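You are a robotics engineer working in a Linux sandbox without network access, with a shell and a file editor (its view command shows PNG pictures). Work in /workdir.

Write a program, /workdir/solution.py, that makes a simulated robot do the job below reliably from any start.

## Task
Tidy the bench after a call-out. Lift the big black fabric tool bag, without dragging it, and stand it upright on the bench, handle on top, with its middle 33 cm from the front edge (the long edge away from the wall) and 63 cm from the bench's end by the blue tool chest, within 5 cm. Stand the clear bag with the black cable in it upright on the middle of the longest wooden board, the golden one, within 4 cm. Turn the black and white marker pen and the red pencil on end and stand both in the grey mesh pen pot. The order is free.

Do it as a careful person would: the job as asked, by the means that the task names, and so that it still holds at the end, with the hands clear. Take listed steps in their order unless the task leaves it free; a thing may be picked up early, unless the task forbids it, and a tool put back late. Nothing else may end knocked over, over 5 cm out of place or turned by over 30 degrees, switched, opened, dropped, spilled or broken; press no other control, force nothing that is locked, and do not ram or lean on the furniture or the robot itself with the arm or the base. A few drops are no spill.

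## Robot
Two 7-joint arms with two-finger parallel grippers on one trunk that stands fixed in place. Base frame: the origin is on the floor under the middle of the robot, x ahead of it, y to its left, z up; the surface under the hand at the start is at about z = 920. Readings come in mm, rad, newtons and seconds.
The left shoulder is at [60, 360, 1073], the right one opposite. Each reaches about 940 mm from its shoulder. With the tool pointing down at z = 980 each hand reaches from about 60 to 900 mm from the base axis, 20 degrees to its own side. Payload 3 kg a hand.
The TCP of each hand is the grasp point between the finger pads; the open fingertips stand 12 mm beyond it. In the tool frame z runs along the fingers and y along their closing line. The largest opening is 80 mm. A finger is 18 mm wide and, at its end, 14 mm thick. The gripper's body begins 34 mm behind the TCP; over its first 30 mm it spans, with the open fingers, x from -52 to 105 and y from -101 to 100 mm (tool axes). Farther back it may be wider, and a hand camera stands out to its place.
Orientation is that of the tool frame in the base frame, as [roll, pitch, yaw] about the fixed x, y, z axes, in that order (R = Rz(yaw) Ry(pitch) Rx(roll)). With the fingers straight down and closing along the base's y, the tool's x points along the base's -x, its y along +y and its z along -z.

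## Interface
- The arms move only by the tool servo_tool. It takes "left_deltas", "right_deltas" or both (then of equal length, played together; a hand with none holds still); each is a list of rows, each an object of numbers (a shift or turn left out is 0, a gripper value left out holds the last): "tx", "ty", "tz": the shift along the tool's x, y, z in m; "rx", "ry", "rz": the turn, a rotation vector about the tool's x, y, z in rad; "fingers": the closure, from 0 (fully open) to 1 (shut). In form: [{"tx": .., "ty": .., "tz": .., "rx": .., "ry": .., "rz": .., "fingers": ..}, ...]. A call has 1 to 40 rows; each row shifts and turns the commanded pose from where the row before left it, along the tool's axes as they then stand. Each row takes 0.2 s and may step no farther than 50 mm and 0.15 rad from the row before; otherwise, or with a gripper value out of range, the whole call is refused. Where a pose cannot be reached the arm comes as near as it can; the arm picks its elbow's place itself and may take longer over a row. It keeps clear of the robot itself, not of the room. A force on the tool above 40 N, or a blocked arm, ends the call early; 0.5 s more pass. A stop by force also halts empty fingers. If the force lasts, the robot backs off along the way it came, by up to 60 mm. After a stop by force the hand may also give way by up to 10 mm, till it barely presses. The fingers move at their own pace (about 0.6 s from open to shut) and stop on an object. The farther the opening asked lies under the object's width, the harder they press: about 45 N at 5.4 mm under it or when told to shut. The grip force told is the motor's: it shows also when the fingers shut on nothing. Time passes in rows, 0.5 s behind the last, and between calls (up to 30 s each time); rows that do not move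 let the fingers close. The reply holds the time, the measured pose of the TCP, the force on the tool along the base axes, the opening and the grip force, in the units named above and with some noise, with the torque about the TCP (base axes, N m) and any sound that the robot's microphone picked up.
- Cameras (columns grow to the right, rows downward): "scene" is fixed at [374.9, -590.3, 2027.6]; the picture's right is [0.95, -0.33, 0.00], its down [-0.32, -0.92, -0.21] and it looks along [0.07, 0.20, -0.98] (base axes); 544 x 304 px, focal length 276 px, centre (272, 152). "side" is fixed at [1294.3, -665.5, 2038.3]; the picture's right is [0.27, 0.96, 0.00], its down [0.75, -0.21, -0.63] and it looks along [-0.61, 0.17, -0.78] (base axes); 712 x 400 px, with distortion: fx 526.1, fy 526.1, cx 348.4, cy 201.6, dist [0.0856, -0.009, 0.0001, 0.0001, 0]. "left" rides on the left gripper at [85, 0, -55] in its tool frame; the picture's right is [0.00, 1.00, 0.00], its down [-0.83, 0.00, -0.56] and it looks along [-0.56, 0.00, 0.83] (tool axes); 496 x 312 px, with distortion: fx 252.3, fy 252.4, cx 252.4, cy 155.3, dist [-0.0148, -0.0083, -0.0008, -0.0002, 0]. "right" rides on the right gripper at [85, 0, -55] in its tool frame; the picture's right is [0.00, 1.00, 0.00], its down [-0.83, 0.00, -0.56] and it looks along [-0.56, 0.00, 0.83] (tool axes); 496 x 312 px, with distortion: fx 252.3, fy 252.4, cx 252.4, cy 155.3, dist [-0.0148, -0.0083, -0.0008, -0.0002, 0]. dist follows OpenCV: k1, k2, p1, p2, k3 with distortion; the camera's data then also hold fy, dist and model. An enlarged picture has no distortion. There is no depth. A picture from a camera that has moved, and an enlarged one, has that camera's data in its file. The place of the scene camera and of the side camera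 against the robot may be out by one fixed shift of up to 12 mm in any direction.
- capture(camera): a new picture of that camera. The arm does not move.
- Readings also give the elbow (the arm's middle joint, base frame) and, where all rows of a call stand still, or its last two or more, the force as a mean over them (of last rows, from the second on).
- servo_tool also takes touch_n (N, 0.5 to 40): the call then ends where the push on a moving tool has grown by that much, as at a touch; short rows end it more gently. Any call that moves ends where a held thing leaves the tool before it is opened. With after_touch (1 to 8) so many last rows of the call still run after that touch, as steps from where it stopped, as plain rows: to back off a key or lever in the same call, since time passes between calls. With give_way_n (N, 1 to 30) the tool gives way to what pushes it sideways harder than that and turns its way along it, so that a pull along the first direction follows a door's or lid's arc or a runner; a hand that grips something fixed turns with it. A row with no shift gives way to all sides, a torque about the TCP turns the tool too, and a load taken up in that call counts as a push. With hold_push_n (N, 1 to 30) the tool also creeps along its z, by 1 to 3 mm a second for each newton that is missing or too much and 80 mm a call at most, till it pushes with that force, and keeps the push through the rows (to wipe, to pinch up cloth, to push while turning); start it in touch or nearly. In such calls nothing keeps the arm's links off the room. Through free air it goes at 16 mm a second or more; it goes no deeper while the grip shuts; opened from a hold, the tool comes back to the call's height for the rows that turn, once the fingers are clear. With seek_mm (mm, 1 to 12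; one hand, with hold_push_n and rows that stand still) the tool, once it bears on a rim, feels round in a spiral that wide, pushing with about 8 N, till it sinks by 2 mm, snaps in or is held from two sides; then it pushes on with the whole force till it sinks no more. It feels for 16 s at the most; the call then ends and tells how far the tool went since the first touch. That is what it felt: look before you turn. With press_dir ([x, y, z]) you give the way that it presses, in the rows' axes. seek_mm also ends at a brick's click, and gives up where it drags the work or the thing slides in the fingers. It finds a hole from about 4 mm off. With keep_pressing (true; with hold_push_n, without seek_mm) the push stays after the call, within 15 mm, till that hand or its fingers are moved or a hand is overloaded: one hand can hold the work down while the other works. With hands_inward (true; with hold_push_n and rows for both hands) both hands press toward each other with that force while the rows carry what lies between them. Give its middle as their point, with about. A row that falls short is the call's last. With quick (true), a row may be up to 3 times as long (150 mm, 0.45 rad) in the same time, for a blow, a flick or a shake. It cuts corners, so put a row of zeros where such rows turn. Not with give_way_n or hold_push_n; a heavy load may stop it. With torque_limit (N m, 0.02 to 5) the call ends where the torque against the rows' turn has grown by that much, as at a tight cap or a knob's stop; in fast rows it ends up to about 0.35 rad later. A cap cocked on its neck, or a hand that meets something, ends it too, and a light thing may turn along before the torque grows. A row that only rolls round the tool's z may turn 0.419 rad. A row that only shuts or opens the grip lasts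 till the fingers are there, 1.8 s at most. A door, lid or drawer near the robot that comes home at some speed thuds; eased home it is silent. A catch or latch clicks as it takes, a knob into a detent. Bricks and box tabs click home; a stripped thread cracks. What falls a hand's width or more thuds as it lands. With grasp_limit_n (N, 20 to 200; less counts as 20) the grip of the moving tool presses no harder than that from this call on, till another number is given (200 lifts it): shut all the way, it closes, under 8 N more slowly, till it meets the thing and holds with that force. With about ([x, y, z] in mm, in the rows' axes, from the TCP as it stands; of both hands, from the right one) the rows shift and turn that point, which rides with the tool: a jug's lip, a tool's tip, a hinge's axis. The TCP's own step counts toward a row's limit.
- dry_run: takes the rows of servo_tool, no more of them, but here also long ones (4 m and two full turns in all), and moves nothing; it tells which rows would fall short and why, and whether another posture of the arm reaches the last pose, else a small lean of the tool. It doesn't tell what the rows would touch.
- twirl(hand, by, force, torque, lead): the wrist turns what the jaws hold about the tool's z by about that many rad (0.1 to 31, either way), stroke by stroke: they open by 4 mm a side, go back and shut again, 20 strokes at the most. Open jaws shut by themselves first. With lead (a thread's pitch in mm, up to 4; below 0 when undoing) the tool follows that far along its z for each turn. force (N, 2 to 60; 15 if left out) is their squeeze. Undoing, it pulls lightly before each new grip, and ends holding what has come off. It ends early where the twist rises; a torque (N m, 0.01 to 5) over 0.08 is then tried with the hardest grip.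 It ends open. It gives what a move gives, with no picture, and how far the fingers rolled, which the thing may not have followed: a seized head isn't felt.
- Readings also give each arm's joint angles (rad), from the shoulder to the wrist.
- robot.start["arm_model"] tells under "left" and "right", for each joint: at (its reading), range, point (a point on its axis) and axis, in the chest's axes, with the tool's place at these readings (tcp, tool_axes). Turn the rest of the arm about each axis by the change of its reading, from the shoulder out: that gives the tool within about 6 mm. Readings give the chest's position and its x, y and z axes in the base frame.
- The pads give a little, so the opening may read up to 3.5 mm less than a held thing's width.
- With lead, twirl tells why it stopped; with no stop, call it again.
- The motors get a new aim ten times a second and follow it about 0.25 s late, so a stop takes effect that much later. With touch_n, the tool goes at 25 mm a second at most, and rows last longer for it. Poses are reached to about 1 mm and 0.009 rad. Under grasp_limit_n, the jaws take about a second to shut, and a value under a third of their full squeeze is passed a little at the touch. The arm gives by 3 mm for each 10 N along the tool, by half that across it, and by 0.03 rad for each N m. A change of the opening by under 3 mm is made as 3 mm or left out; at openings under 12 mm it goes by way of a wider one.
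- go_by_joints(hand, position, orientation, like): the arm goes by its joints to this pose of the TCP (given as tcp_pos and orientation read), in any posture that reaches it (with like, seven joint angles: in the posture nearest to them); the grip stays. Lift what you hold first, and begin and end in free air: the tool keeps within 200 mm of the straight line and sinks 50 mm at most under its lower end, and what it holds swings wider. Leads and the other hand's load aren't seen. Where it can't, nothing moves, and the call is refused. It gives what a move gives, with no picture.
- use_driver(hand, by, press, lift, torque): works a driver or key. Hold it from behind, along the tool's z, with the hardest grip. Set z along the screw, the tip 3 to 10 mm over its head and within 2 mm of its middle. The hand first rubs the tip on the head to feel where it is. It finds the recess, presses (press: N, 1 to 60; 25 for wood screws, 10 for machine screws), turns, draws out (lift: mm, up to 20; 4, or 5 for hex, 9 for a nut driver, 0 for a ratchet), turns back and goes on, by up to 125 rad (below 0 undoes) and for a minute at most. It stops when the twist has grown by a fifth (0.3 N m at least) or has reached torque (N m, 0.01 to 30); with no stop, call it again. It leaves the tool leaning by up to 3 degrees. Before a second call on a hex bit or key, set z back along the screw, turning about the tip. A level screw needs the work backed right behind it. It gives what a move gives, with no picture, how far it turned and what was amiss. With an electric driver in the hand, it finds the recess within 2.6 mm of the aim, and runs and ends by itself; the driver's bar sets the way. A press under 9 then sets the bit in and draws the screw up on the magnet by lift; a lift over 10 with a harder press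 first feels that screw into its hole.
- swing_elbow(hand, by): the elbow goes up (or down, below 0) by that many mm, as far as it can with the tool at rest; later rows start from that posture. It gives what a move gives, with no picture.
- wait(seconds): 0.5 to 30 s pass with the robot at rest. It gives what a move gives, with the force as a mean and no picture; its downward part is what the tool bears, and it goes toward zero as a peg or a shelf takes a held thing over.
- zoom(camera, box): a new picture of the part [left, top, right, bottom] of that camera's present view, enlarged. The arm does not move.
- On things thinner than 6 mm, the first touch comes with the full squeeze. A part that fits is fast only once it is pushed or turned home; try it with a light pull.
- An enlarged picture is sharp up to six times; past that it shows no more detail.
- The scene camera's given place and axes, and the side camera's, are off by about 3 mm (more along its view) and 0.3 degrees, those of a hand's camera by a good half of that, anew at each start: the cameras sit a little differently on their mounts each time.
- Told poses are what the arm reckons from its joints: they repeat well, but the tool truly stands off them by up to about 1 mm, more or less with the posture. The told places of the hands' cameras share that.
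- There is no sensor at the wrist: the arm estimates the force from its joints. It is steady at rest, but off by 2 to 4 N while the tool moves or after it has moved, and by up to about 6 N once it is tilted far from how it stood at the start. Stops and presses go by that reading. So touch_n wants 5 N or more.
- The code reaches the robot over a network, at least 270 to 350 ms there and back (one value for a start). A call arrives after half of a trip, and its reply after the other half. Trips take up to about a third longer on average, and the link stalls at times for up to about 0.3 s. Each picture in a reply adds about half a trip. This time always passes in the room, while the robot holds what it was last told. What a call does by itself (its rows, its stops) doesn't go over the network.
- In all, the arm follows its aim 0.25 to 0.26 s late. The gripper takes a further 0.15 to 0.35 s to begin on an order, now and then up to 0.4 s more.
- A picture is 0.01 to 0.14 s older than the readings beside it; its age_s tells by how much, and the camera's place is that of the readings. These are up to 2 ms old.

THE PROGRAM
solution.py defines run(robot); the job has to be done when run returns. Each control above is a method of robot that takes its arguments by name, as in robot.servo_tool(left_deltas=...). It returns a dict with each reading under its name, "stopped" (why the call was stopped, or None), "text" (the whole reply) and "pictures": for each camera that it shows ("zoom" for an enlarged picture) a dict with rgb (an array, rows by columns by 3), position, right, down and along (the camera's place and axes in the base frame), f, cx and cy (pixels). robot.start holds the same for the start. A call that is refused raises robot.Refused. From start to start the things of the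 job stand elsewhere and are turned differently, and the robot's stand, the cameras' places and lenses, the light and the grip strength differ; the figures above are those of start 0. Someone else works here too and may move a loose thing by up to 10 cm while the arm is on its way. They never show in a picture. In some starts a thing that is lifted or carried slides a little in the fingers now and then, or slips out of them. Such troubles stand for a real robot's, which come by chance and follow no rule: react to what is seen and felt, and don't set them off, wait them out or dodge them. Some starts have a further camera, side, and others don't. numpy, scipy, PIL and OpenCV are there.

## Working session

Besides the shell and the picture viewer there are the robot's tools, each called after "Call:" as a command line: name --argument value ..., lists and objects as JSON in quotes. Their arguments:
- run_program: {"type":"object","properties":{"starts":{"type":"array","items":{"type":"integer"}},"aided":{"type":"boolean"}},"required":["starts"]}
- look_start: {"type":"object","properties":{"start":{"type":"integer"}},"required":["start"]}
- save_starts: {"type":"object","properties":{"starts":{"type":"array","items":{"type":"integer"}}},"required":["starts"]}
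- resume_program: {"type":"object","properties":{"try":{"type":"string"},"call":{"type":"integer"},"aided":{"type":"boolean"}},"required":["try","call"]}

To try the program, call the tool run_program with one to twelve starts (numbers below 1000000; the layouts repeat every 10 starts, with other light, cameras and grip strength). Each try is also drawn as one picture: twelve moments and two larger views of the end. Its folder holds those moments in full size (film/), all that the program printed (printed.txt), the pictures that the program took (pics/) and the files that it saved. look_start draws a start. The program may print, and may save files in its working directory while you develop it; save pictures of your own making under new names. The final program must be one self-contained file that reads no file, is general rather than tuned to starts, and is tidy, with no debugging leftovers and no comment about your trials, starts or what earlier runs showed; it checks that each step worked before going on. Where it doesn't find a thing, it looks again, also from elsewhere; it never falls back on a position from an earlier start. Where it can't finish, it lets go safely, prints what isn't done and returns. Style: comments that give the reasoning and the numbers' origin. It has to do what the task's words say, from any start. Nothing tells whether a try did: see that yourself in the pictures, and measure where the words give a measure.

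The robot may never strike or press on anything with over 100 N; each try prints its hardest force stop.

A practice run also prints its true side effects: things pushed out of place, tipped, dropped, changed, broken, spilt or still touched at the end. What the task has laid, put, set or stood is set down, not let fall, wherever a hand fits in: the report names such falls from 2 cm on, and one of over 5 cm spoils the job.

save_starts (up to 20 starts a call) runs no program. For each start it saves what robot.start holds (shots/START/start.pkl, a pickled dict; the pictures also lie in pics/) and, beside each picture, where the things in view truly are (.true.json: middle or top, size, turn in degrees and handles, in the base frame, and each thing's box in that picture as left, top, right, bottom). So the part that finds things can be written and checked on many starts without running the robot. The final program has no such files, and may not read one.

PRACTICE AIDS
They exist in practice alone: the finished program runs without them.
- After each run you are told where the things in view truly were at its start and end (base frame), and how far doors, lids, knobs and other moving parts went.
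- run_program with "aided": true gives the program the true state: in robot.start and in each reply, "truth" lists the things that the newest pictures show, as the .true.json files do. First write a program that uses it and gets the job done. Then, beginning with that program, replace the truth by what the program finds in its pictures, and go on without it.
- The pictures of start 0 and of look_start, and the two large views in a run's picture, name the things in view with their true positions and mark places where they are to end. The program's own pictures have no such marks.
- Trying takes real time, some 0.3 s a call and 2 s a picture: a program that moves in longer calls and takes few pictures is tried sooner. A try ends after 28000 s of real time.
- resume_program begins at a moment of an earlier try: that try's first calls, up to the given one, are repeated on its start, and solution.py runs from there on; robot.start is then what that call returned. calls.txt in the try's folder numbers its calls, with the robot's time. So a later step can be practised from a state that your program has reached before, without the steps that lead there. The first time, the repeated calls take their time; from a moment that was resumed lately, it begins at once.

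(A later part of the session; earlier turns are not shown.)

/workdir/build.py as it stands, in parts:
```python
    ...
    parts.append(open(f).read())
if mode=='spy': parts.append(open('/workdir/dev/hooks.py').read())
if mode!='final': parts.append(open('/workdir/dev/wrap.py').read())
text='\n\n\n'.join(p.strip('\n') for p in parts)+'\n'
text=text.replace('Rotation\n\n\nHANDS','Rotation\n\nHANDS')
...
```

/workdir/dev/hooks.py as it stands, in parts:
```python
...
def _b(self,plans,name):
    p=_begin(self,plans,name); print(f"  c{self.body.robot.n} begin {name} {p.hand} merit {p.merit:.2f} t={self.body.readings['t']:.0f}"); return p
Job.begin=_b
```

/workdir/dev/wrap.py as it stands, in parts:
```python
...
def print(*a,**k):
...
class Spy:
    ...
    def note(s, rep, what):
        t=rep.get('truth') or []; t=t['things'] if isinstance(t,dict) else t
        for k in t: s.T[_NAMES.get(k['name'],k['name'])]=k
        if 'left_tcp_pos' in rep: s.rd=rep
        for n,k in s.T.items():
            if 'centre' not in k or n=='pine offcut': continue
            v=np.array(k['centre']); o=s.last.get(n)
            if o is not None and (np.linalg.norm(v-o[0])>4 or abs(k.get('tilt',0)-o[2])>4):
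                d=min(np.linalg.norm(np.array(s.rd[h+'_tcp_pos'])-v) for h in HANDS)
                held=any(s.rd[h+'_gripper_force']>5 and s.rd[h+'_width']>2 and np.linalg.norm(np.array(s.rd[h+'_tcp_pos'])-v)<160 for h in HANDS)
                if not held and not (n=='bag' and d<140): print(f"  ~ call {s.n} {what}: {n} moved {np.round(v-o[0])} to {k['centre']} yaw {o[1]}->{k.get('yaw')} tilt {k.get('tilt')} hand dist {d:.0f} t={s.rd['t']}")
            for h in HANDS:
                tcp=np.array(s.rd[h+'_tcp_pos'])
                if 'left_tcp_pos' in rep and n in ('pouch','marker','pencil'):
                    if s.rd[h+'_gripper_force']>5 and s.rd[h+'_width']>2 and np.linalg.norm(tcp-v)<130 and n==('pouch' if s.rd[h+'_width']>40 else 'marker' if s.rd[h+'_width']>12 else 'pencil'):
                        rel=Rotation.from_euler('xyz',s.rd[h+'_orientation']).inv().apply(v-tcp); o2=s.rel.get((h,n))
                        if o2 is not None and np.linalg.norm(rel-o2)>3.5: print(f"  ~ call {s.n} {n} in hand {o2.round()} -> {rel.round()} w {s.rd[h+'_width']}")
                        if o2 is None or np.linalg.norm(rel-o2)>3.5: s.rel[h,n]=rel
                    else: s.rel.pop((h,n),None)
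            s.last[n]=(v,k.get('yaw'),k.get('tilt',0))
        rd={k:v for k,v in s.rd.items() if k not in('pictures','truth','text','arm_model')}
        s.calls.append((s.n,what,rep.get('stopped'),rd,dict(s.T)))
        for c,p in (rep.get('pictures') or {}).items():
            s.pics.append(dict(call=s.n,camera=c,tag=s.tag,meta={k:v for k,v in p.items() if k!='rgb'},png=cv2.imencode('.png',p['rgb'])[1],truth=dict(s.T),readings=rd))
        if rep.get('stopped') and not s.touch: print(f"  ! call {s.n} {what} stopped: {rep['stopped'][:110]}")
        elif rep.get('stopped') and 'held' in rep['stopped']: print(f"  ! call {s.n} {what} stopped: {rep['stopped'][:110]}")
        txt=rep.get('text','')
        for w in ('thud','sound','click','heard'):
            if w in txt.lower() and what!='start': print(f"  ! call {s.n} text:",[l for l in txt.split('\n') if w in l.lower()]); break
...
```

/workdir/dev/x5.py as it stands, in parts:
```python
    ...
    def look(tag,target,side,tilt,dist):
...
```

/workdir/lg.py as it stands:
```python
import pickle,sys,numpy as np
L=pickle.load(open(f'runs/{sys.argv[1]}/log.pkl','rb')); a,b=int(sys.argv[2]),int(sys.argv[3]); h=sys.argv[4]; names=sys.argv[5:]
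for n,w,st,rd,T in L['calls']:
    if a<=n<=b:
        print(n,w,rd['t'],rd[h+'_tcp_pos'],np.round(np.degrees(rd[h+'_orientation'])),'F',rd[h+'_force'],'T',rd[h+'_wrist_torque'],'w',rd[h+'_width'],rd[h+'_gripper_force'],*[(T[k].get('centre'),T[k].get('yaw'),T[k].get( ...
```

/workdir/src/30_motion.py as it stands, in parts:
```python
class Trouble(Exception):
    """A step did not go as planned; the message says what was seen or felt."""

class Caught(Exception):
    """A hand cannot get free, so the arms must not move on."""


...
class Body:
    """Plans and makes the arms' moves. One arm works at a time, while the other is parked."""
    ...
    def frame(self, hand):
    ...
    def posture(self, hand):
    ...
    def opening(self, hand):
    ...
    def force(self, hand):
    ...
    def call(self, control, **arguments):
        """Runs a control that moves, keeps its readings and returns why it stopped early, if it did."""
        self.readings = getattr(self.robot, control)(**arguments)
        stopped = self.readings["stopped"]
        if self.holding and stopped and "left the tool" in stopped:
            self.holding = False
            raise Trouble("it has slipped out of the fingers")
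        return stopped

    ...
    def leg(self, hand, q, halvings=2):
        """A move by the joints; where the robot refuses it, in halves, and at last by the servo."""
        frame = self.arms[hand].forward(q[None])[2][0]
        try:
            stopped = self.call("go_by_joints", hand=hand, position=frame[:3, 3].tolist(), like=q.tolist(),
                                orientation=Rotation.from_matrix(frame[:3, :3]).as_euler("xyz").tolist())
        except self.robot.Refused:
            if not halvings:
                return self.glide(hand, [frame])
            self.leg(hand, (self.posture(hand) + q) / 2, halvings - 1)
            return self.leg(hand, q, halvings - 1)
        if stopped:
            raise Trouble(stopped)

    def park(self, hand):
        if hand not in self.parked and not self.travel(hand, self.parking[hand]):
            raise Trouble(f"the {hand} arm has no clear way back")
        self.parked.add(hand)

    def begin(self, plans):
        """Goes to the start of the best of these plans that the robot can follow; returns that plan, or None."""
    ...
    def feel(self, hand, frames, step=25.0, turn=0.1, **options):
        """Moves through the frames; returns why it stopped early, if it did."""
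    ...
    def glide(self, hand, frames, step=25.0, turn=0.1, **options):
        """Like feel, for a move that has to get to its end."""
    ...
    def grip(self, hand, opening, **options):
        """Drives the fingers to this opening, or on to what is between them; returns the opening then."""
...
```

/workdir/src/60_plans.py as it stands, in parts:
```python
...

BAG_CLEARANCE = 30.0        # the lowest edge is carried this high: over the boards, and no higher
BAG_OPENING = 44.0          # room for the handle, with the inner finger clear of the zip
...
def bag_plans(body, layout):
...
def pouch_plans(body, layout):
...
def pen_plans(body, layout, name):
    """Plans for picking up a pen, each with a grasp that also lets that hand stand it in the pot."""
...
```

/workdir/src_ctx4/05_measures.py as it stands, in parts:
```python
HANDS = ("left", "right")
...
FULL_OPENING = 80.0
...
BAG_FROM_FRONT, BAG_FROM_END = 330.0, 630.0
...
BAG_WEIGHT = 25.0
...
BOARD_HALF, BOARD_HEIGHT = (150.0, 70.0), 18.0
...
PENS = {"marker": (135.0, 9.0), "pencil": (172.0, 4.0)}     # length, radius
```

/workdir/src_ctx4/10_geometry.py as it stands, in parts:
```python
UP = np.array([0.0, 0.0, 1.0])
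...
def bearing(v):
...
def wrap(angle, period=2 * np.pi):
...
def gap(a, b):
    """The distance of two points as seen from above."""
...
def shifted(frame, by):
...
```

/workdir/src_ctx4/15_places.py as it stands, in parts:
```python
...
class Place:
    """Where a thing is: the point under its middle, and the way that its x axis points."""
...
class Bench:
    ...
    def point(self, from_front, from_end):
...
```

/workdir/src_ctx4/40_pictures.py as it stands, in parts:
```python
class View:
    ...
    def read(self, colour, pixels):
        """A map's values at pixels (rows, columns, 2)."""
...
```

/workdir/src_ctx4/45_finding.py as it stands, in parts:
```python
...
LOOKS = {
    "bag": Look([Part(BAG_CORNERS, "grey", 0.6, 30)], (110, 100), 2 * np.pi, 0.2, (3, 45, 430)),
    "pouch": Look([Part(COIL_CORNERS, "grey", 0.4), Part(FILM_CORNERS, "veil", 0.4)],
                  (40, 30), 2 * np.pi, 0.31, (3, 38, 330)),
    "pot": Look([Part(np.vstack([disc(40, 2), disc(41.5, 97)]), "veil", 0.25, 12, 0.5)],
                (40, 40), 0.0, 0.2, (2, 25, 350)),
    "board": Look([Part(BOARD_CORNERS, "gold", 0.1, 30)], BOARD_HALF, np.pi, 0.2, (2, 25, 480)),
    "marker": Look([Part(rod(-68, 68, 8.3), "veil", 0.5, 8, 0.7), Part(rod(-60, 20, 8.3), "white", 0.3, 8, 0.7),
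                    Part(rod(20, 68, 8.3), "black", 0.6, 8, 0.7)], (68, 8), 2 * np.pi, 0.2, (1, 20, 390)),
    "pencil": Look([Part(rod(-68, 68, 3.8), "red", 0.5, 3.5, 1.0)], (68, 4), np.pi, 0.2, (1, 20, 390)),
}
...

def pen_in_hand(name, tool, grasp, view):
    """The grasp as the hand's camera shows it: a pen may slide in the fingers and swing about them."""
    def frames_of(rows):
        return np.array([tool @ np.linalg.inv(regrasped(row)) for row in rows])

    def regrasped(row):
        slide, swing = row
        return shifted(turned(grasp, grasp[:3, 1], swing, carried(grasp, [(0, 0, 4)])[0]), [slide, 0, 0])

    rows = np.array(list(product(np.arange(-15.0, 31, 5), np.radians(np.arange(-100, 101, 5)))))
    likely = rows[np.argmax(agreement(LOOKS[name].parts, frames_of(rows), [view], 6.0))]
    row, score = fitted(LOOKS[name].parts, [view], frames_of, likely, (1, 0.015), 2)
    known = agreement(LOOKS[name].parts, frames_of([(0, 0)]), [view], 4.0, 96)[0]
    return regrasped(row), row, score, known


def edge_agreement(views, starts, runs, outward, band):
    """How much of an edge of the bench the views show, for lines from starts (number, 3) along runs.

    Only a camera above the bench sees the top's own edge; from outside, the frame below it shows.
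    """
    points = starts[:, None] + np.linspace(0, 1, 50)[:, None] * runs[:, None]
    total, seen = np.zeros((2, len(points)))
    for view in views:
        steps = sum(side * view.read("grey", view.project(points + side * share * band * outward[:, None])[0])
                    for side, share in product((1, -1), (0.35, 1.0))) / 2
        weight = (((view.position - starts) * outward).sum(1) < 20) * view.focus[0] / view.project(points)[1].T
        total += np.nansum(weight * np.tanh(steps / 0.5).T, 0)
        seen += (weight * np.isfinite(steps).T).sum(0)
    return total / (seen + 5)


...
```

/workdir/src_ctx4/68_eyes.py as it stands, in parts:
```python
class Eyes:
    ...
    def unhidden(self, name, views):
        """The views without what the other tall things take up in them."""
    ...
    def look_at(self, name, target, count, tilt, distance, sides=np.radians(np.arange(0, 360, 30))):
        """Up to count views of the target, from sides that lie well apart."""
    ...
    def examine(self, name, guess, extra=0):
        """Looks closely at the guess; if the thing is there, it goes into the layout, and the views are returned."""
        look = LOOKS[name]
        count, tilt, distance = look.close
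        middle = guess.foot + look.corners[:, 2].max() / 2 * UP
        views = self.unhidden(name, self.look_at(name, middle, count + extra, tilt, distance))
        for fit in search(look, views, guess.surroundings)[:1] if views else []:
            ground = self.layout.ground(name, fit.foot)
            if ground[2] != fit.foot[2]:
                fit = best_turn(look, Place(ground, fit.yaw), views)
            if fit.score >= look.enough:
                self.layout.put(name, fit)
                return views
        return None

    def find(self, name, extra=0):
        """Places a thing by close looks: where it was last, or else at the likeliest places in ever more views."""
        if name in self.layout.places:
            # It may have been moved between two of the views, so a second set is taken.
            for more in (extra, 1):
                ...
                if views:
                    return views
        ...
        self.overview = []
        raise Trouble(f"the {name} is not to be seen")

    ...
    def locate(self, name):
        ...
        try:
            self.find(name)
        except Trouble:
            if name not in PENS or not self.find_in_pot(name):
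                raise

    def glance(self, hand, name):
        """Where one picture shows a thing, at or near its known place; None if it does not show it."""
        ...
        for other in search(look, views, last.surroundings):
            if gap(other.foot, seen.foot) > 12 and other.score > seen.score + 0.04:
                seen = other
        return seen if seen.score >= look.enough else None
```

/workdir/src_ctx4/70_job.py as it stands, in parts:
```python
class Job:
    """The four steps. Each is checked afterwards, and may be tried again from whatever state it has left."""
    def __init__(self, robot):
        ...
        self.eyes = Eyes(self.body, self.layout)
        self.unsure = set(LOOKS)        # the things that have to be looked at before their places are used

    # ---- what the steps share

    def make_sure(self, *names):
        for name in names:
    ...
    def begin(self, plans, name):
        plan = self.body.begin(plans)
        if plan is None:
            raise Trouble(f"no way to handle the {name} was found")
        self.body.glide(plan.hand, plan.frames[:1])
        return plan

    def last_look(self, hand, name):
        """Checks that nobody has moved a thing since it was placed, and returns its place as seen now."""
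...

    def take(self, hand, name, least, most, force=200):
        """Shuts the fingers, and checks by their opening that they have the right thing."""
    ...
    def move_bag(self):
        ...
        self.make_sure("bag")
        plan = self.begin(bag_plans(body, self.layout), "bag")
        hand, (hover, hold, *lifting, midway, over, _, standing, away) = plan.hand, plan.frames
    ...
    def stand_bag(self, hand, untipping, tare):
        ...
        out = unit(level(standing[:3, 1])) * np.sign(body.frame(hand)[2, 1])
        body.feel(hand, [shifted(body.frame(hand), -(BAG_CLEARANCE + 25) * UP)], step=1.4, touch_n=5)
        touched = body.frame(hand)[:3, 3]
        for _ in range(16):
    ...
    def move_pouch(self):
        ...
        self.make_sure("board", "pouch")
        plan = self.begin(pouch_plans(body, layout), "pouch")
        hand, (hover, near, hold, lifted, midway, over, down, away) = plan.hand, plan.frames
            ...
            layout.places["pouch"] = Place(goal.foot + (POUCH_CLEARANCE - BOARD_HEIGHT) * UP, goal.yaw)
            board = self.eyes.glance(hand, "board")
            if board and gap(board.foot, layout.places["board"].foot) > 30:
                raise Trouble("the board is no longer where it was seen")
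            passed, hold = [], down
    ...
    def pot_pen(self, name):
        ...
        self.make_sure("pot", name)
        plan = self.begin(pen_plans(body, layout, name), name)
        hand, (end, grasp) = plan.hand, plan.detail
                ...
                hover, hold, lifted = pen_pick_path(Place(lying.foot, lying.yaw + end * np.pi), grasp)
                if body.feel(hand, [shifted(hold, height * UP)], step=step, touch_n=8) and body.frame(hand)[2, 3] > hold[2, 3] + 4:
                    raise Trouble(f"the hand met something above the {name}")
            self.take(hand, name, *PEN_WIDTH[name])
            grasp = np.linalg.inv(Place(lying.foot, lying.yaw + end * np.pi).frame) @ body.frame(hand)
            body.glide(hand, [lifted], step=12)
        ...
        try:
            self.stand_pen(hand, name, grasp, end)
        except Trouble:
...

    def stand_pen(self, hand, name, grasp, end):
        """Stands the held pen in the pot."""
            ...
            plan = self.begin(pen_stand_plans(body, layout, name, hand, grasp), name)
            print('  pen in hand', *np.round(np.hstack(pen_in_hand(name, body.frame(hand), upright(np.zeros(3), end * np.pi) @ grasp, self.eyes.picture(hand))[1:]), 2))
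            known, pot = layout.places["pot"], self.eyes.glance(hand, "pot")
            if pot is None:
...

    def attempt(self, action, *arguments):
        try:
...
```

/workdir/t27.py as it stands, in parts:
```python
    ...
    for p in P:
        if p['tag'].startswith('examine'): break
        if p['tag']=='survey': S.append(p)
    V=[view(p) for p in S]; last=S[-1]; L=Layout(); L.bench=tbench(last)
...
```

View /workdir/v/a.png

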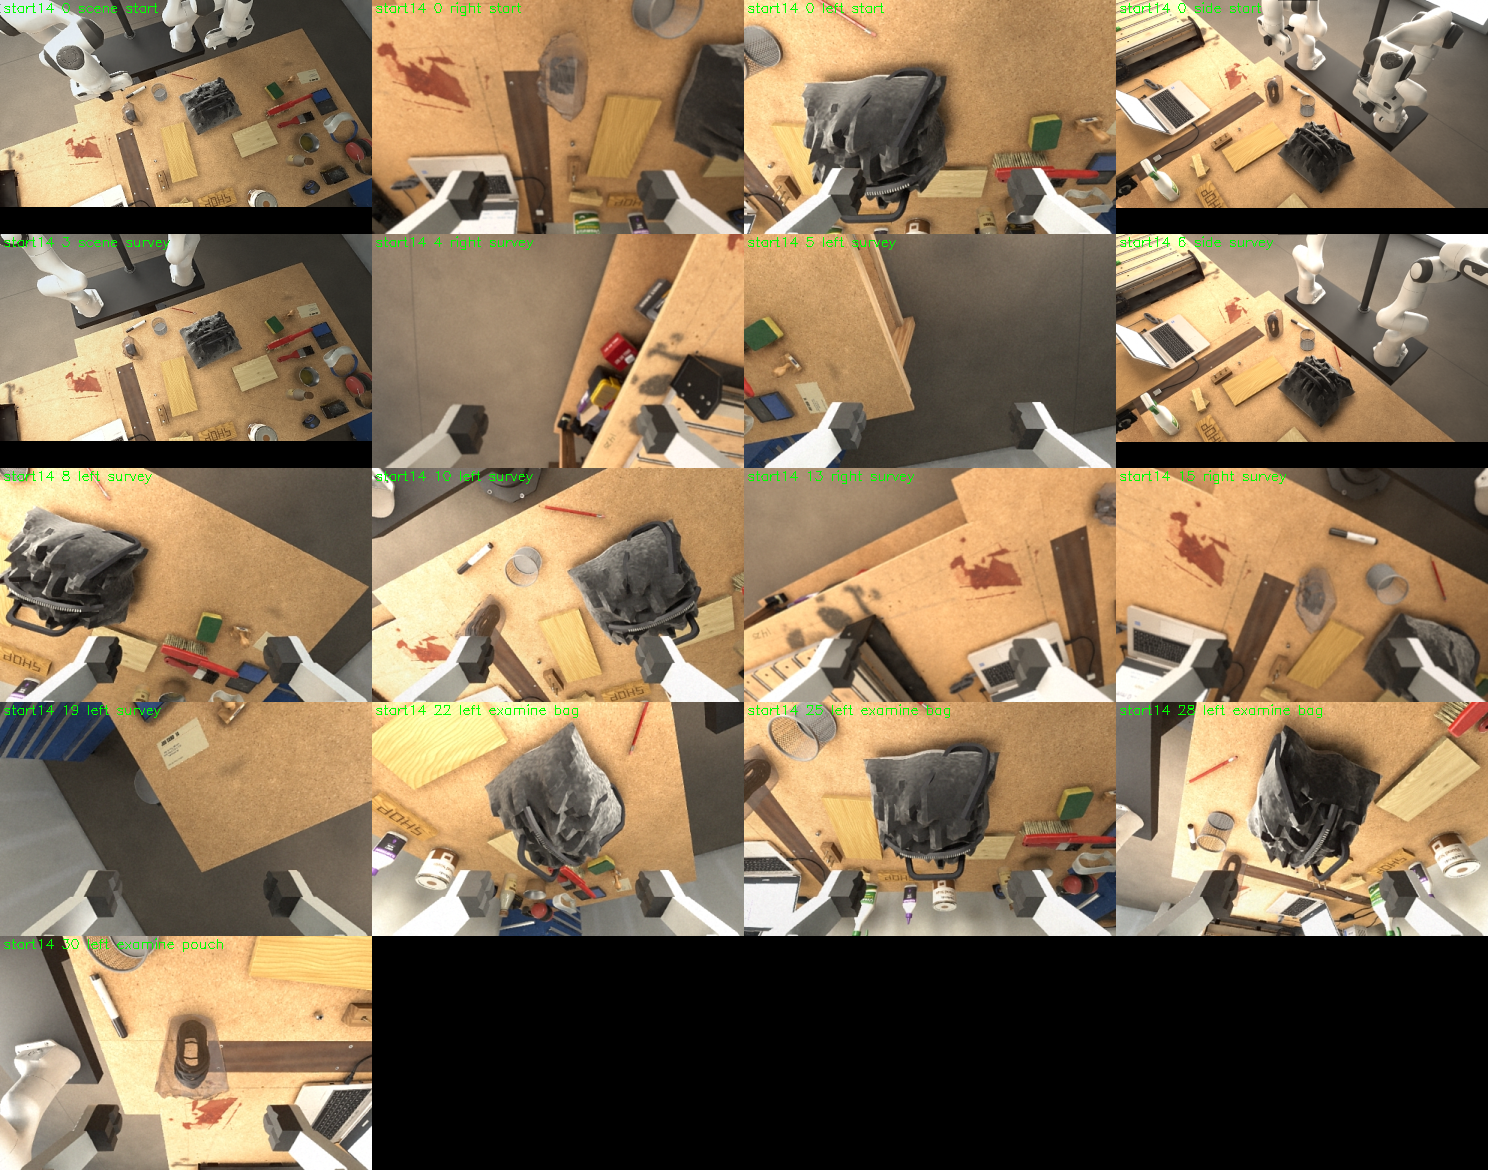

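```bash
cd /workdir; sed -e "s/if p\['tag'\].startswith('examine'): break/if p['tag']=='examine marker': break/; s/if p\['tag'\]=='survey': S.append(p)/if p['tag']!='start': S.append(p)/" t27.py > t28.py; time python t28.py '014_start*' pencil marker; grep -h "examine\|glance" runs/014_start*/full.txt | grep -v None | python -c "
import sys,re,collections,numpy as np
D=collections.defaultdict(list)
for l in sys.stdin:
    w=l.split(); m=re.findall(r'\[(-?\d+),(-?\d+),(-?\d+)° s(-?[\d.]+)\]',l)
    if not m or 'none' in l: continue
    x,y,a,s=map(float,m[-1]); D[w[1],w[2],np.hypot(x,y)<25].append(s)
for k in sorted(D): print(k,len(D[k]),np.sort(D[k])[[0,len(D[k])//10,len(D[k])//2,-1]])
"
```

```text
014_start0 | pencil guess [0] *0.77 *0.77 *0.73 true 0.77 | marker guess [0] *0.50 0.22 0.19 true 0.50
014_start11 | pencil guess [0] *0.67 *0.56 *0.56 true 0.67 | marker guess [0] *0.50 0.17 0.16 true 0.51
014_start14 | pencil guess [0] *0.62 *0.54 0.25 true 0.62 | marker guess [0] *0.48 0.18 0.17 true 0.48
014_start2 | pencil guess [0] *0.64 *0.56 0.48 true 0.64 | marker guess [0] *0.54 0.25 0.22 true 0.53
014_start3 | pencil guess [0] *0.47 *0.42 *0.36 true 0.47 | marker guess [0] *0.38 0.18 0.13 true 0.34
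014_start5 | pencil guess [0] *0.41 0.19 0.14 true 0.41 | marker guess [0] *0.54 0.24 0.17 true 0.54
014_start6 | pencil guess [0] *0.69 *0.56 *0.54 true 0.69 | marker guess [0] *0.48 0.16 0.16 true 0.48
014_start7 | pencil guess [0] *0.56 0.41 0.35 true 0.56 | marker guess [0] *0.50 0.21 0.17 true 0.50
014_start8 | pencil guess [0] *0.63 0.14 0.10 true 0.63 | marker guess [0] *0.54 0.18 0.15 true 0.54
014_start9 | pencil guess [0] *0.70 *0.61 0.47 true 0.70 | marker guess [0] *0.45 0.17 0.17 true 0.45
('examine', 'bag', np.True_) 21 [0.32 0.33 0.37 0.4 ]
('examine', 'board', np.True_) 24 [0.5  0.55 0.61 0.67]
('examine', 'marker', np.True_) 24 [0.42 0.43 0.51 0.56]
('examine', 'pencil', np.False_) 4 [0.22 0.22 0.22 0.26]
('examine', 'pencil', np.True_) 13 [0.49 0.59 0.71 0.74]
('examine', 'pot', np.True_) 46 [0.49 0.56 0.82 0.85]
('examine', 'pouch', np.True_) 24 [0.43 0.44 0.5  0.55]
('glance', 'bag', np.True_) 11 [0.32 0.33 0.36 0.44]
('glance', 'board', np.False_) 3 [0.34 0.34 0.35 0.39]
('glance', 'board', np.True_) 8 [0.21 0.21 0.38 0.58]
('glance', 'marker', np.True_) 34 [0.5  0.51 0.58 0.66]
('glance', 'pencil', np.True_) 24 [0.45 0.67 0.77 0.82]
('glance', 'pot', np.False_) 2 [0.37 0.37 0.43 0.43]
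('glance', 'pot', np.True_) 31 [0.26 0.35 0.59 0.76]
('glance', 'pouch', np.True_) 26 [0.33 0.35 0.49 0.56]
real	8m19.442s
user	8m4.927s
sys	0m4.145s
```

```bash
cd /workdir; python lg.py 014_start7 122 129 right bag | cut -c1-220; python lg.py 014_start11 57 80 left bag | cut -c1-200 | grep -v capture
```

```text
122 servo_tool 270.6 [606.3, -288.1, 1153.9] [-180.   -0.  -87.] F [1.3, -0.3, 2.6] T [-0.09, 0.01, -0.14] w 11.5 24.8 ([548.0, -289.0, 1042.0], -87.0, 0, [920.0, 1165.0]) 
123 servo_tool 277.1 [569.3, -289.8, 1223.0] [-162.    0.  -86.] F [0.6, -0.3, -24.0] T [-0.08, 0.1, -0.2] w 10.9 25.1 ([554.0, -288.0, 1091.0], -86.0, 20, [932.0, 1250.0]) 
124 wait 278.5 [568.9, -289.4, 1223.2] [-162.    0.  -86.] F [0.8, -0.5, -24.1] T [-0.04, 0.12, -0.17] w 10.9 25.1 ([554.0, -288.0, 1091.0], -86.0, 20, [933.0, 1250.0]) 
125 servo_tool 285.4 [462.4, -86.2, 1223.1] [-162.   -0.  -90.] F [0.2, -0.7, -24.2] T [-0.25, 0.02, -0.08] w 10.9 24.9 ([446.0, -84.0, 1091.0], -90.0, 19, [933.0, 1249.0]) 
126 servo_tool 287.8 [462.3, -85.9, 1215.4] [-162.   -0.  -90.] F [0.9, -0.1, -23.6] T [-0.2, 0.24, 0.0] w 10.9 25.2 ([448.0, -85.0, 1078.0], -90.0, 19, [919.0, 1238.0]) STOP
127 servo_tool 289.6 [471.2, -85.9, 1211.8] [-163.    0.  -90.] F [1.7, 0.4, 2.0] T [-0.07, 0.29, -0.08] w 0.0 17.7 ([502.0, -91.0, 1043.0], -91.0, 0, [920.0, 1165.0]) STOP
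128 servo_tool 291.8 [471.6, -86.4, 1211.3] [-163.    0.  -90.] F [0.7, -0.8, 1.9] T [0.05, 0.18, -0.02] w 53.8 0.0 ([502.0, -91.0, 1042.0], -91.0, 0, [920.0, 1165.0]) 
129 servo_tool 294.3 [461.3, -86.2, 1244.4] [-163.    0.  -90.] F [0.7, 0.2, -0.6] T [-0.14, 0.05, -0.2] w 53.8 0.1 ([502.0, -91.0, 1042.0], -91.0, 0, [920.0, 1165.0]) 
57 servo_tool 136.2 [556.0, 342.7, 1155.5] [-180.   -0.   87.] F [-1.3, -0.4, 0.0] T [0.05, -0.21, 0.12] w 44.1 0.0 ([497.0, 347.0, 1042.0], -93.0, 0, [920.0, 1165.0]) 
58 servo_tool 137.9 [556.1, 342.7, 1155.5] [-180.   -0.   87.] F [-0.4, -0.1, -0.5] T [0.05, -0.24, 0.14] w 11.5 39.9 ([498.0, 347.0, 1043.0], -93.0, 0, [920.0, 1165.0]) 
59 servo_tool 143.3 [518.9, 345.1, 1222.4] [162.  -0.  87.] F [-0.1, -0.2, -24.3] T [0.04, -0.11, -0.04] w 10.8 40.0 ([503.0, 347.0, 1095.0], -93.0, 20, [936.0, 1254.0]) 
60 wait 144.7 [518.8, 345.4, 1222.4] [162.  -0.  87.] F [-0.6, -0.1, -24.2] T [0.06, -0.11, 0.01] w 10.8 40.0 ([503.0, 347.0, 1095.0], -93.0, 20, [936.0, 1254.0]) 
61 servo_tool 148.8 [514.4, 467.6, 1221.9] [162.   0.  89.] F [0.6, -0.1, -23.9] T [-0.01, 0.01, 0.05] w 10.8 40.0 ([498.0, 468.0, 1094.0], -90.0, 20, [935.0, 1254.0]) 
62 servo_tool 155.6 [515.2, 467.5, 1186.6] [162.   0.  89.] F [-0.7, -0.2, -21.5] T [0.13, -0.23, -0.06] w 10.8 40.0 ([499.0, 468.0, 1059.0], -91.0, 20, [900.0, 1219.0]) STOP
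63 servo_tool 157.0 [522.6, 466.6, 1185.1] [163.  -0.  90.] F [-0.2, -2.7, -14.5] T [0.31, -0.13, -0.03] w 10.8 39.6 ([503.0, 468.0, 1058.0], -90.0, 18, [901.0, 1215.0]) 
64 servo_tool 158.5 [531.1, 466.6, 1183.3] [165.   0.  89.] F [1.1, -2.6, -8.0] T [-0.01, -0.08, -0.03] w 10.5 39.8 ([507.0, 468.0, 1057.0], -90.0, 17, [903.0, 1211.0]) 
65 servo_tool 159.9 [539.2, 466.5, 1181.7] [167.   0.  89.] F [0.6, -3.4, -5.8] T [0.04, 0.04, 0.02] w 10.5 39.9 ([511.0, 468.0, 1056.0], -90.0, 15, [905.0, 1207.0]) 
66 servo_tool 161.4 [546.6, 466.6, 1179.6] [168.   0.  89.] F [2.1, -3.1, -6.3] T [0.03, 0.2, 0.01] w 10.5 39.9 ([515.0, 468.0, 1055.0], -90.0, 13, [906.0, 1204.0]) 
67 servo_tool 163.1 [555.8, 466.5, 1176.7] [170.   0.  89.] F [1.3, -1.9, -6.8] T [-0.09, -0.23, 0.04] w 10.5 40.0 ([520.0, 468.0, 1053.0], -90.0, 11, [908.0, 1198.0]) 
68 servo_tool 164.7 [564.4, 466.6, 1174.1] [172.   0.  89.] F [1.4, -2.1, -6.0] T [-0.18, -0.11, -0.09] w 10.5 39.8 ([525.0, 468.0, 1052.0], -90.0, 9, [910.0, 1193.0]) 
69 servo_tool 166.1 [572.6, 466.5, 1171.1] [173.   0.  89.] F [2.2, -2.9, -4.7] T [0.03, 0.0, -0.01] w 10.5 40.1 ([529.0, 468.0, 1050.0], -90.0, 7, [912.0, 1188.0]) 
70 servo_tool 167.6 [580.6, 466.4, 1167.9] [175.   0.  89.] F [1.4, -0.4, -5.4] T [-0.14, 0.03, 0.08] w 10.5 40.5 ([533.0, 468.0, 1048.0], -90.0, 6, [914.0, 1183.0]) 
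71 servo_tool 169.0 [588.4, 466.4, 1164.5] [177.   0.  89.] F [2.0, -1.6, -6.5] T [-0.06, -0.15, -0.22] w 10.5 39.7 ([537.0, 468.0, 1047.0], -90.0, 4, [916.0, 1177.0]) 
72 servo_tool 170.5 [596.2, 466.3, 1161.0] [178.   0.  89.] F [1.9, -0.8, -6.5] T [-0.25, -0.03, -0.03] w 10.5 39.9 ([541.0, 468.0, 1045.0], -90.0, 2, [918.0, 1171.0]) 
73 servo_tool 171.9 [603.8, 466.2, 1156.9] [179.   0.  89.] F [-2.4, -1.2, -4.4] T [-0.01, -0.29, -0.02] w 10.5 39.8 ([545.0, 468.0, 1042.0], -90.0, 0, [920.0, 1165.0]) 
74 servo_tool 172.9 [603.6, 466.2, 1156.9] [179.   0.  89.] F [1.8, -2.1, -2.7] T [0.09, 0.09, 0.13] w 10.5 40.4 ([545.0, 468.0, 1042.0], -90.0, 0, [919.0, 1165.0]) 
75 servo_tool 173.9 [603.6, 466.2, 1156.9] [179.   0.  89.] F [-2.6, -2.8, 1.2] T [-0.01, 0.06, 0.03] w 10.5 40.4 ([545.0, 468.0, 1042.0], -90.0, 0, [919.0, 1165.0]) 
76 servo_tool 177.5 [603.3, 467.0, 1159.1] [179.   0.  90.] F [-1.6, 0.0, 0.6] T [-0.03, -0.16, 0.07] w 53.9 0.0 ([550.0, 469.0, 1042.0], -90.0, 0, [920.0, 1165.0]) 
77 servo_tool 179.8 [602.3, 466.4, 1182.6] [179.   0.  90.] F [-0.4, -0.2, -0.6] T [-0.04, -0.09, 0.05] w 53.9 0.1 ([550.0, 469.0, 1042.0], -90.0, 0, [920.0, 1165.0]) 
78 servo_tool 181.4 [602.7, 466.0, 1226.8] [180.   0.  90.] F [-1.1, 0.0, 0.5] T [-0.02, -0.12, 0.06] w 53.9 0.1 ([550.0, 469.0, 1042.0], -90.0, 0, [920.0, 1165.0]) 
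79 servo_tool 182.9 [602.4, 466.0, 1227.1] [180.  -0.  90.] F [-1.9, 0.3, 0.8] T [-0.03, -0.25, 0.12] w 79.8 0.0 ([550.0, 469.0, 1042.0], -90.0, 0, [920.0, 1165.0]) 
80 go_by_joints 185.4 [443.6, 649.2, 1305.6] [-180.   11.  120.] F [-0.9, 0.7, 2.2] T [-0.09, -0.17, 0.05] w 79.8 0.1 ([550.0, 469.0, 1042.0], -90.0, 0, [920.0, 1165.0]) 
```

```bash
cd /workdir; python - <<'EOF'
p='src/30_motion.py'; s=open(p).read()
s=s.replace('''class Caught(Exception):''','''class NoWay(Trouble):
    """A step cannot be begun as things are, so it is no use trying it again at once."""


class Caught(Exception):''')
s=s.replace('''        self.readings = getattr(self.robot, control)(**arguments)
        stopped''','''        try:
            self.readings = getattr(self.robot, control)(**arguments)
        except self.robot.Refused as refusal:
            return f"refused: {refusal}"
        stopped''')
a=s.index("        try:\n            stopped = self.call(\"go_by_joints\""); b=s.index("    def park(")
s=s[:a]+'''        stopped = self.call("go_by_joints", hand=hand, position=frame[:3, 3].tolist(), like=q.tolist(),
                            orientation=Rotation.from_matrix(frame[:3, :3]).as_euler("xyz").tolist())
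        if stopped and not stopped.startswith("refused"):
            raise Trouble(stopped)
        if stopped and halvings:
            self.leg(hand, (self.posture(hand) + q) / 2, halvings - 1)
            self.leg(hand, q, halvings - 1)
        elif stopped:
            self.glide(hand, [frame])

'''+s[b:]
open(p,'w').write(s)

p='src/45_finding.py'; s=open(p).read()
a=s.index("def pen_in_hand"); b=s.index("def edge_agreement"); s=s[:a]+s[b:]
s=s.replace("2 * np.pi, 0.2, (3, 45, 430)","2 * np.pi, 0.24, (3, 45, 430)").replace("(40, 40), 0.0, 0.2,","(40, 40), 0.0, 0.35,")
s=s.replace("BOARD_HALF, np.pi, 0.2,","BOARD_HALF, np.pi, 0.4,").replace("(68, 8), 2 * np.pi, 0.2,","(68, 8), 2 * np.pi, 0.32,").replace("(68, 4), np.pi, 0.2,","(68, 4), np.pi, 0.38,")
open(p,'w').write(s)

p='src/60_plans.py'; s=open(p).read()
s=s.replace("BAG_CLEARANCE = 30.0 ","BAG_CLEARANCE = 24.0 ")
open(p,'w').write(s)

p='src/68_eyes.py'; s=open(p).read()
s=s.replace('''        views = self.unhidden(name, self.look_at(name, middle, count + extra, tilt, distance))
''','''        views = self.look_at(name, middle, count + extra, tilt, distance)
        if self.overview:
            self.overview += views
        views = self.unhidden(name, views)
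''')
s=s.replace('raise Trouble(f"the {name} is not to be seen")','raise NoWay(f"the {name} is not to be seen")')
s=s.replace('''        except Trouble:
            if name not in PENS''','''        except NoWay:
            if name not in PENS''')
s=s.replace('''            if gap(other.foot, seen.foot) > 12 and other.score > seen.score + 0.04:
                seen = other
        return seen if seen.score >= look.enough else None''','''            if gap(other.foot, seen.foot) > 12 and other.score > max(seen.score + 0.04, look.enough):
                seen = other
        # The hand hides a part of it, so less is asked of a thing that is where it was.
        return seen if seen.score >= 0.7 * look.enough else None''')
open(p,'w').write(s)

p='src/70_job.py'; s=open(p).read()
s=s.replace('''        self.unsure = set(LOOKS)        # the things that have to be looked at before their places are used
''','''        self.unsure = set(LOOKS)        # the things that have to be looked at before their places are used
        self.least_merit = -np.inf      # poorer plans have to wait, in case another step makes room
        self.begun = []                 # the plans so far
        self.board_doubted = False
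''')
s=s.replace('''        plan = self.body.begin(plans)
        if plan is None:
            raise Trouble(f"no way to handle the {name} was found")
        self.body.glide(plan.hand, plan.frames[:1])
''','''        """Takes a hand to the start of the best plan; one that has been tried before counts for less."""
        def merit(plan):
            return plan.merit - 0.3 * sum(old.hand == plan.hand and np.allclose(old.frames[1, :3], plan.frames[1, :3],
                                                                                atol=[0.15, 0.15, 0.15, 15], rtol=0)
                                          for old in self.begun)

        plan = self.body.begin(sorted(plans, key=merit, reverse=True))
        if plan is None:
            raise NoWay(f"no way to handle the {name} was found")
        self.begun.append(plan)
        self.body.glide(plan.hand, plan.frames[:1])
''')
s=s.replace('''    def last_look(self''','''    def good(self, plans):
        return [plan for plan in plans if plan.merit >= self.least_merit]

    def last_look(self''')
s=s.replace("self.begin(bag_plans(body, self.layout), ","self.begin(self.good(bag_plans(body, self.layout)), ")
s=s.replace("self.begin(pouch_plans(body, layout), ","self.begin(self.good(pouch_plans(body, layout)), ")
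s=s.replace("self.begin(pen_plans(body, layout, name), ","self.begin(self.good(pen_plans(body, layout, name)), ")
s=s.replace("def take(self, hand, name, least, most, force=200):","def take(self, hand, name, least, most, force=60):")
s=s.replace('''        body.feel(hand, [shifted(body.frame(hand), -(BAG_CLEARANCE + 25) * UP)], step=1.4, touch_n=5)
''','''        # A slide in the fingers feels like a touch, too; but then the hand still bears all the weight.
        for _ in range(3):
            body.feel(hand, [shifted(body.frame(hand), -(BAG_CLEARANCE + 25) * UP)], step=1.4, touch_n=5)
            if tare[2] - body.force(hand)[2] < BAG_WEIGHT - 3:
                break
''')
s=s.replace('''            board = self.eyes.glance(hand, "board")
            if board and gap(board.foot, layout.places["board"].foot) > 30:
                raise''','''            # The pouch hides much of the board, so this glance may be mistaken, and is heeded only once.
            board = None if self.board_doubted else self.eyes.glance(hand, "board")
            if board and gap(board.foot, layout.places["board"].foot) > 30:
                self.board_doubted = True
                raise''')
s=s.replace('''                if body.feel(hand, [shifted(hold, height * UP)], step=step, touch_n=8) and body.frame(hand)[2, 3] > hold[2, 3] + 4:
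                    raise Trouble(f"the hand met something above the {name}")
''','''                body.feel(hand, [shifted(hold, height * UP)], step=step, touch_n=8)
                if body.frame(hand)[2, 3] > hold[2, 3] + height + 3:
                    raise Trouble(f"the hand does not get down to the {name}")
''')
s=s.replace("self.stand_pen(hand, name, grasp, end)","self.stand_pen(hand, name, grasp)").replace("def stand_pen(self, hand, name, grasp, end):","def stand_pen(self, hand, name, grasp):")
a=s.index("            print('  pen in hand'"); b=s.index("            known, pot = "); s=s[:a]+s[b:]
a=s.index("    def attempt(")
s=s[:a]+'''    def order(self):
        """The bags go first, for they stand in the pens' way; but not if they would hem a pen in at their goals."""
        def merit(layout, pen):
            return max((plan.merit for plan in pen_plans(self.body, layout, pen)), default=-1)

        undone, bench, places = self.undone(), self.layout.bench, self.layout.places
        if self.unsure or not {"bag", "pouch"} & set(undone):
            return undone
        later = copy(self.layout)
        later.places = dict(places, bag=Place(bench.point(BAG_FROM_FRONT, BAG_FROM_END), bearing(bench.inward)),
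                            pouch=Place(places["board"].foot + BOARD_HEIGHT * UP))
        early = [name for name in undone if name in PENS and merit(self.layout, name) > merit(later, name) + 0.3]
        return sorted(undone, key=lambda name: name not in early)

    def attempt(self, action, *arguments):
        """Runs an action, and returns the trouble that it met, if any."""
        try:
            action(*arguments)
        except Trouble as trouble:
            print(f"Trouble: {trouble}")
            return trouble
        return None

    def look_over(self, *names):
        """Looks at these things anew."""
        self.unsure.update(names)
        for name in names:
            self.attempt(self.make_sure, name)

    def step(self, name):
        """Tries a step till the pictures show that it is done, four times at the most."""
        action = {"bag": self.move_bag, "pouch": self.move_pouch}.get(name, lambda: self.pot_pen(name))
        for _ in range(4):
            if isinstance(self.attempt(action), NoWay) and name not in self.unsure - set(self.layout.places):
                return
            for hand in HANDS:
                if self.body.opening(hand) < FULL_OPENING - 4:
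                    self.body.grip(hand, FULL_OPENING)
            self.eyes.overview = []
            self.look_over(*{"bag": ["bag"], "pouch": ["board", "pouch"]}.get(
                name, [name] if name in self.layout.potted else ["pot", name]))
            if name not in self.undone() or name in self.unsure:
                return

    def work(self):
        for _ in range(3):
            if not self.attempt(self.eyes.find_bench):
                break
        else:
            return
        self.look_over(*LOOKS)
        for self.least_merit in (0.3, -np.inf, -np.inf):
            for name in self.order():
                self.step(name)
            # A later step, or someone else, may have undone an earlier one.
            self.look_over("bag", "board", "pouch", *PENS)
            if not self.undone():
                break
        for hand in HANDS:
            self.attempt(self.body.park, hand)


def run(robot):
    job = Job(robot)
    try:
        job.work()
    except Caught as trouble:
        print(f"Stopped: {trouble}")
    undone = job.undone()
    print(f"Not done: {', '.join(undone)}" if undone else "All is done.")
'''
s=s.replace('''            if isinstance(self.attempt(action), NoWay) and name not in self.unsure - set(self.layout.places):
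                return
''','''            if isinstance(self.attempt(action), NoWay):
                return
''')
open(p,'w').write(s)
EOF
grep -n "NoWay" src/*.py | cut -c1-140
```

```text
src/30_motion.py:5:class NoWay(Trouble):
src/68_eyes.py:105:        raise NoWay(f"the {name} is not to be seen")
src/68_eyes.py:124:        except NoWay:
src/70_job.py:30:            raise NoWay(f"no way to handle the {name} was found")
src/70_job.py:279:            if isinstance(self.attempt(action), NoWay):
```

```bash
cd /workdir; python - <<'EOF'
p='src/70_job.py'; s=open(p).read()
s=s.replace('''            if isinstance(self.attempt(action), NoWay):
                return
            for hand in HANDS:
                if self.body.opening(hand) < FULL_OPENING - 4:
                    self.body.grip(hand, FULL_OPENING)
''','''            trouble = self.attempt(action)
            for hand in HANDS:
                if self.body.opening(hand) < FULL_OPENING - 4:
                    self.body.grip(hand, FULL_OPENING)
            if isinstance(trouble, NoWay):
                return
''')
open(p,'w').write(s)
p='dev/hooks.py'; s=open(p).read()
s+='''_reaches=Body.reaches
def _r(self,hand,frames):
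    r=_reaches(self,hand,frames)
    if not r: print(f"  c{self.robot.n} dry run: NO", self.robot.text[:200])
    return r
Body.reaches=_r
'''
s=s.replace('''begin {name} {p.hand} merit''','''begin {name} {p.hand} {np.round(np.degrees(np.arcsin(p.detail[1][0,2])))*np.sign(p.detail[1][0,0]) if name in PENS and p.detail else ''} merit''')
open(p,'w').write(s)
p='dev/wrap.py'; s=open(p).read()
s=s.replace("        txt=rep.get('text','')\n","        txt=s.text=rep.get('text','')\n")
open(p,'w').write(s)
EOF
python build.py spy
```

```text
1763 lines
```

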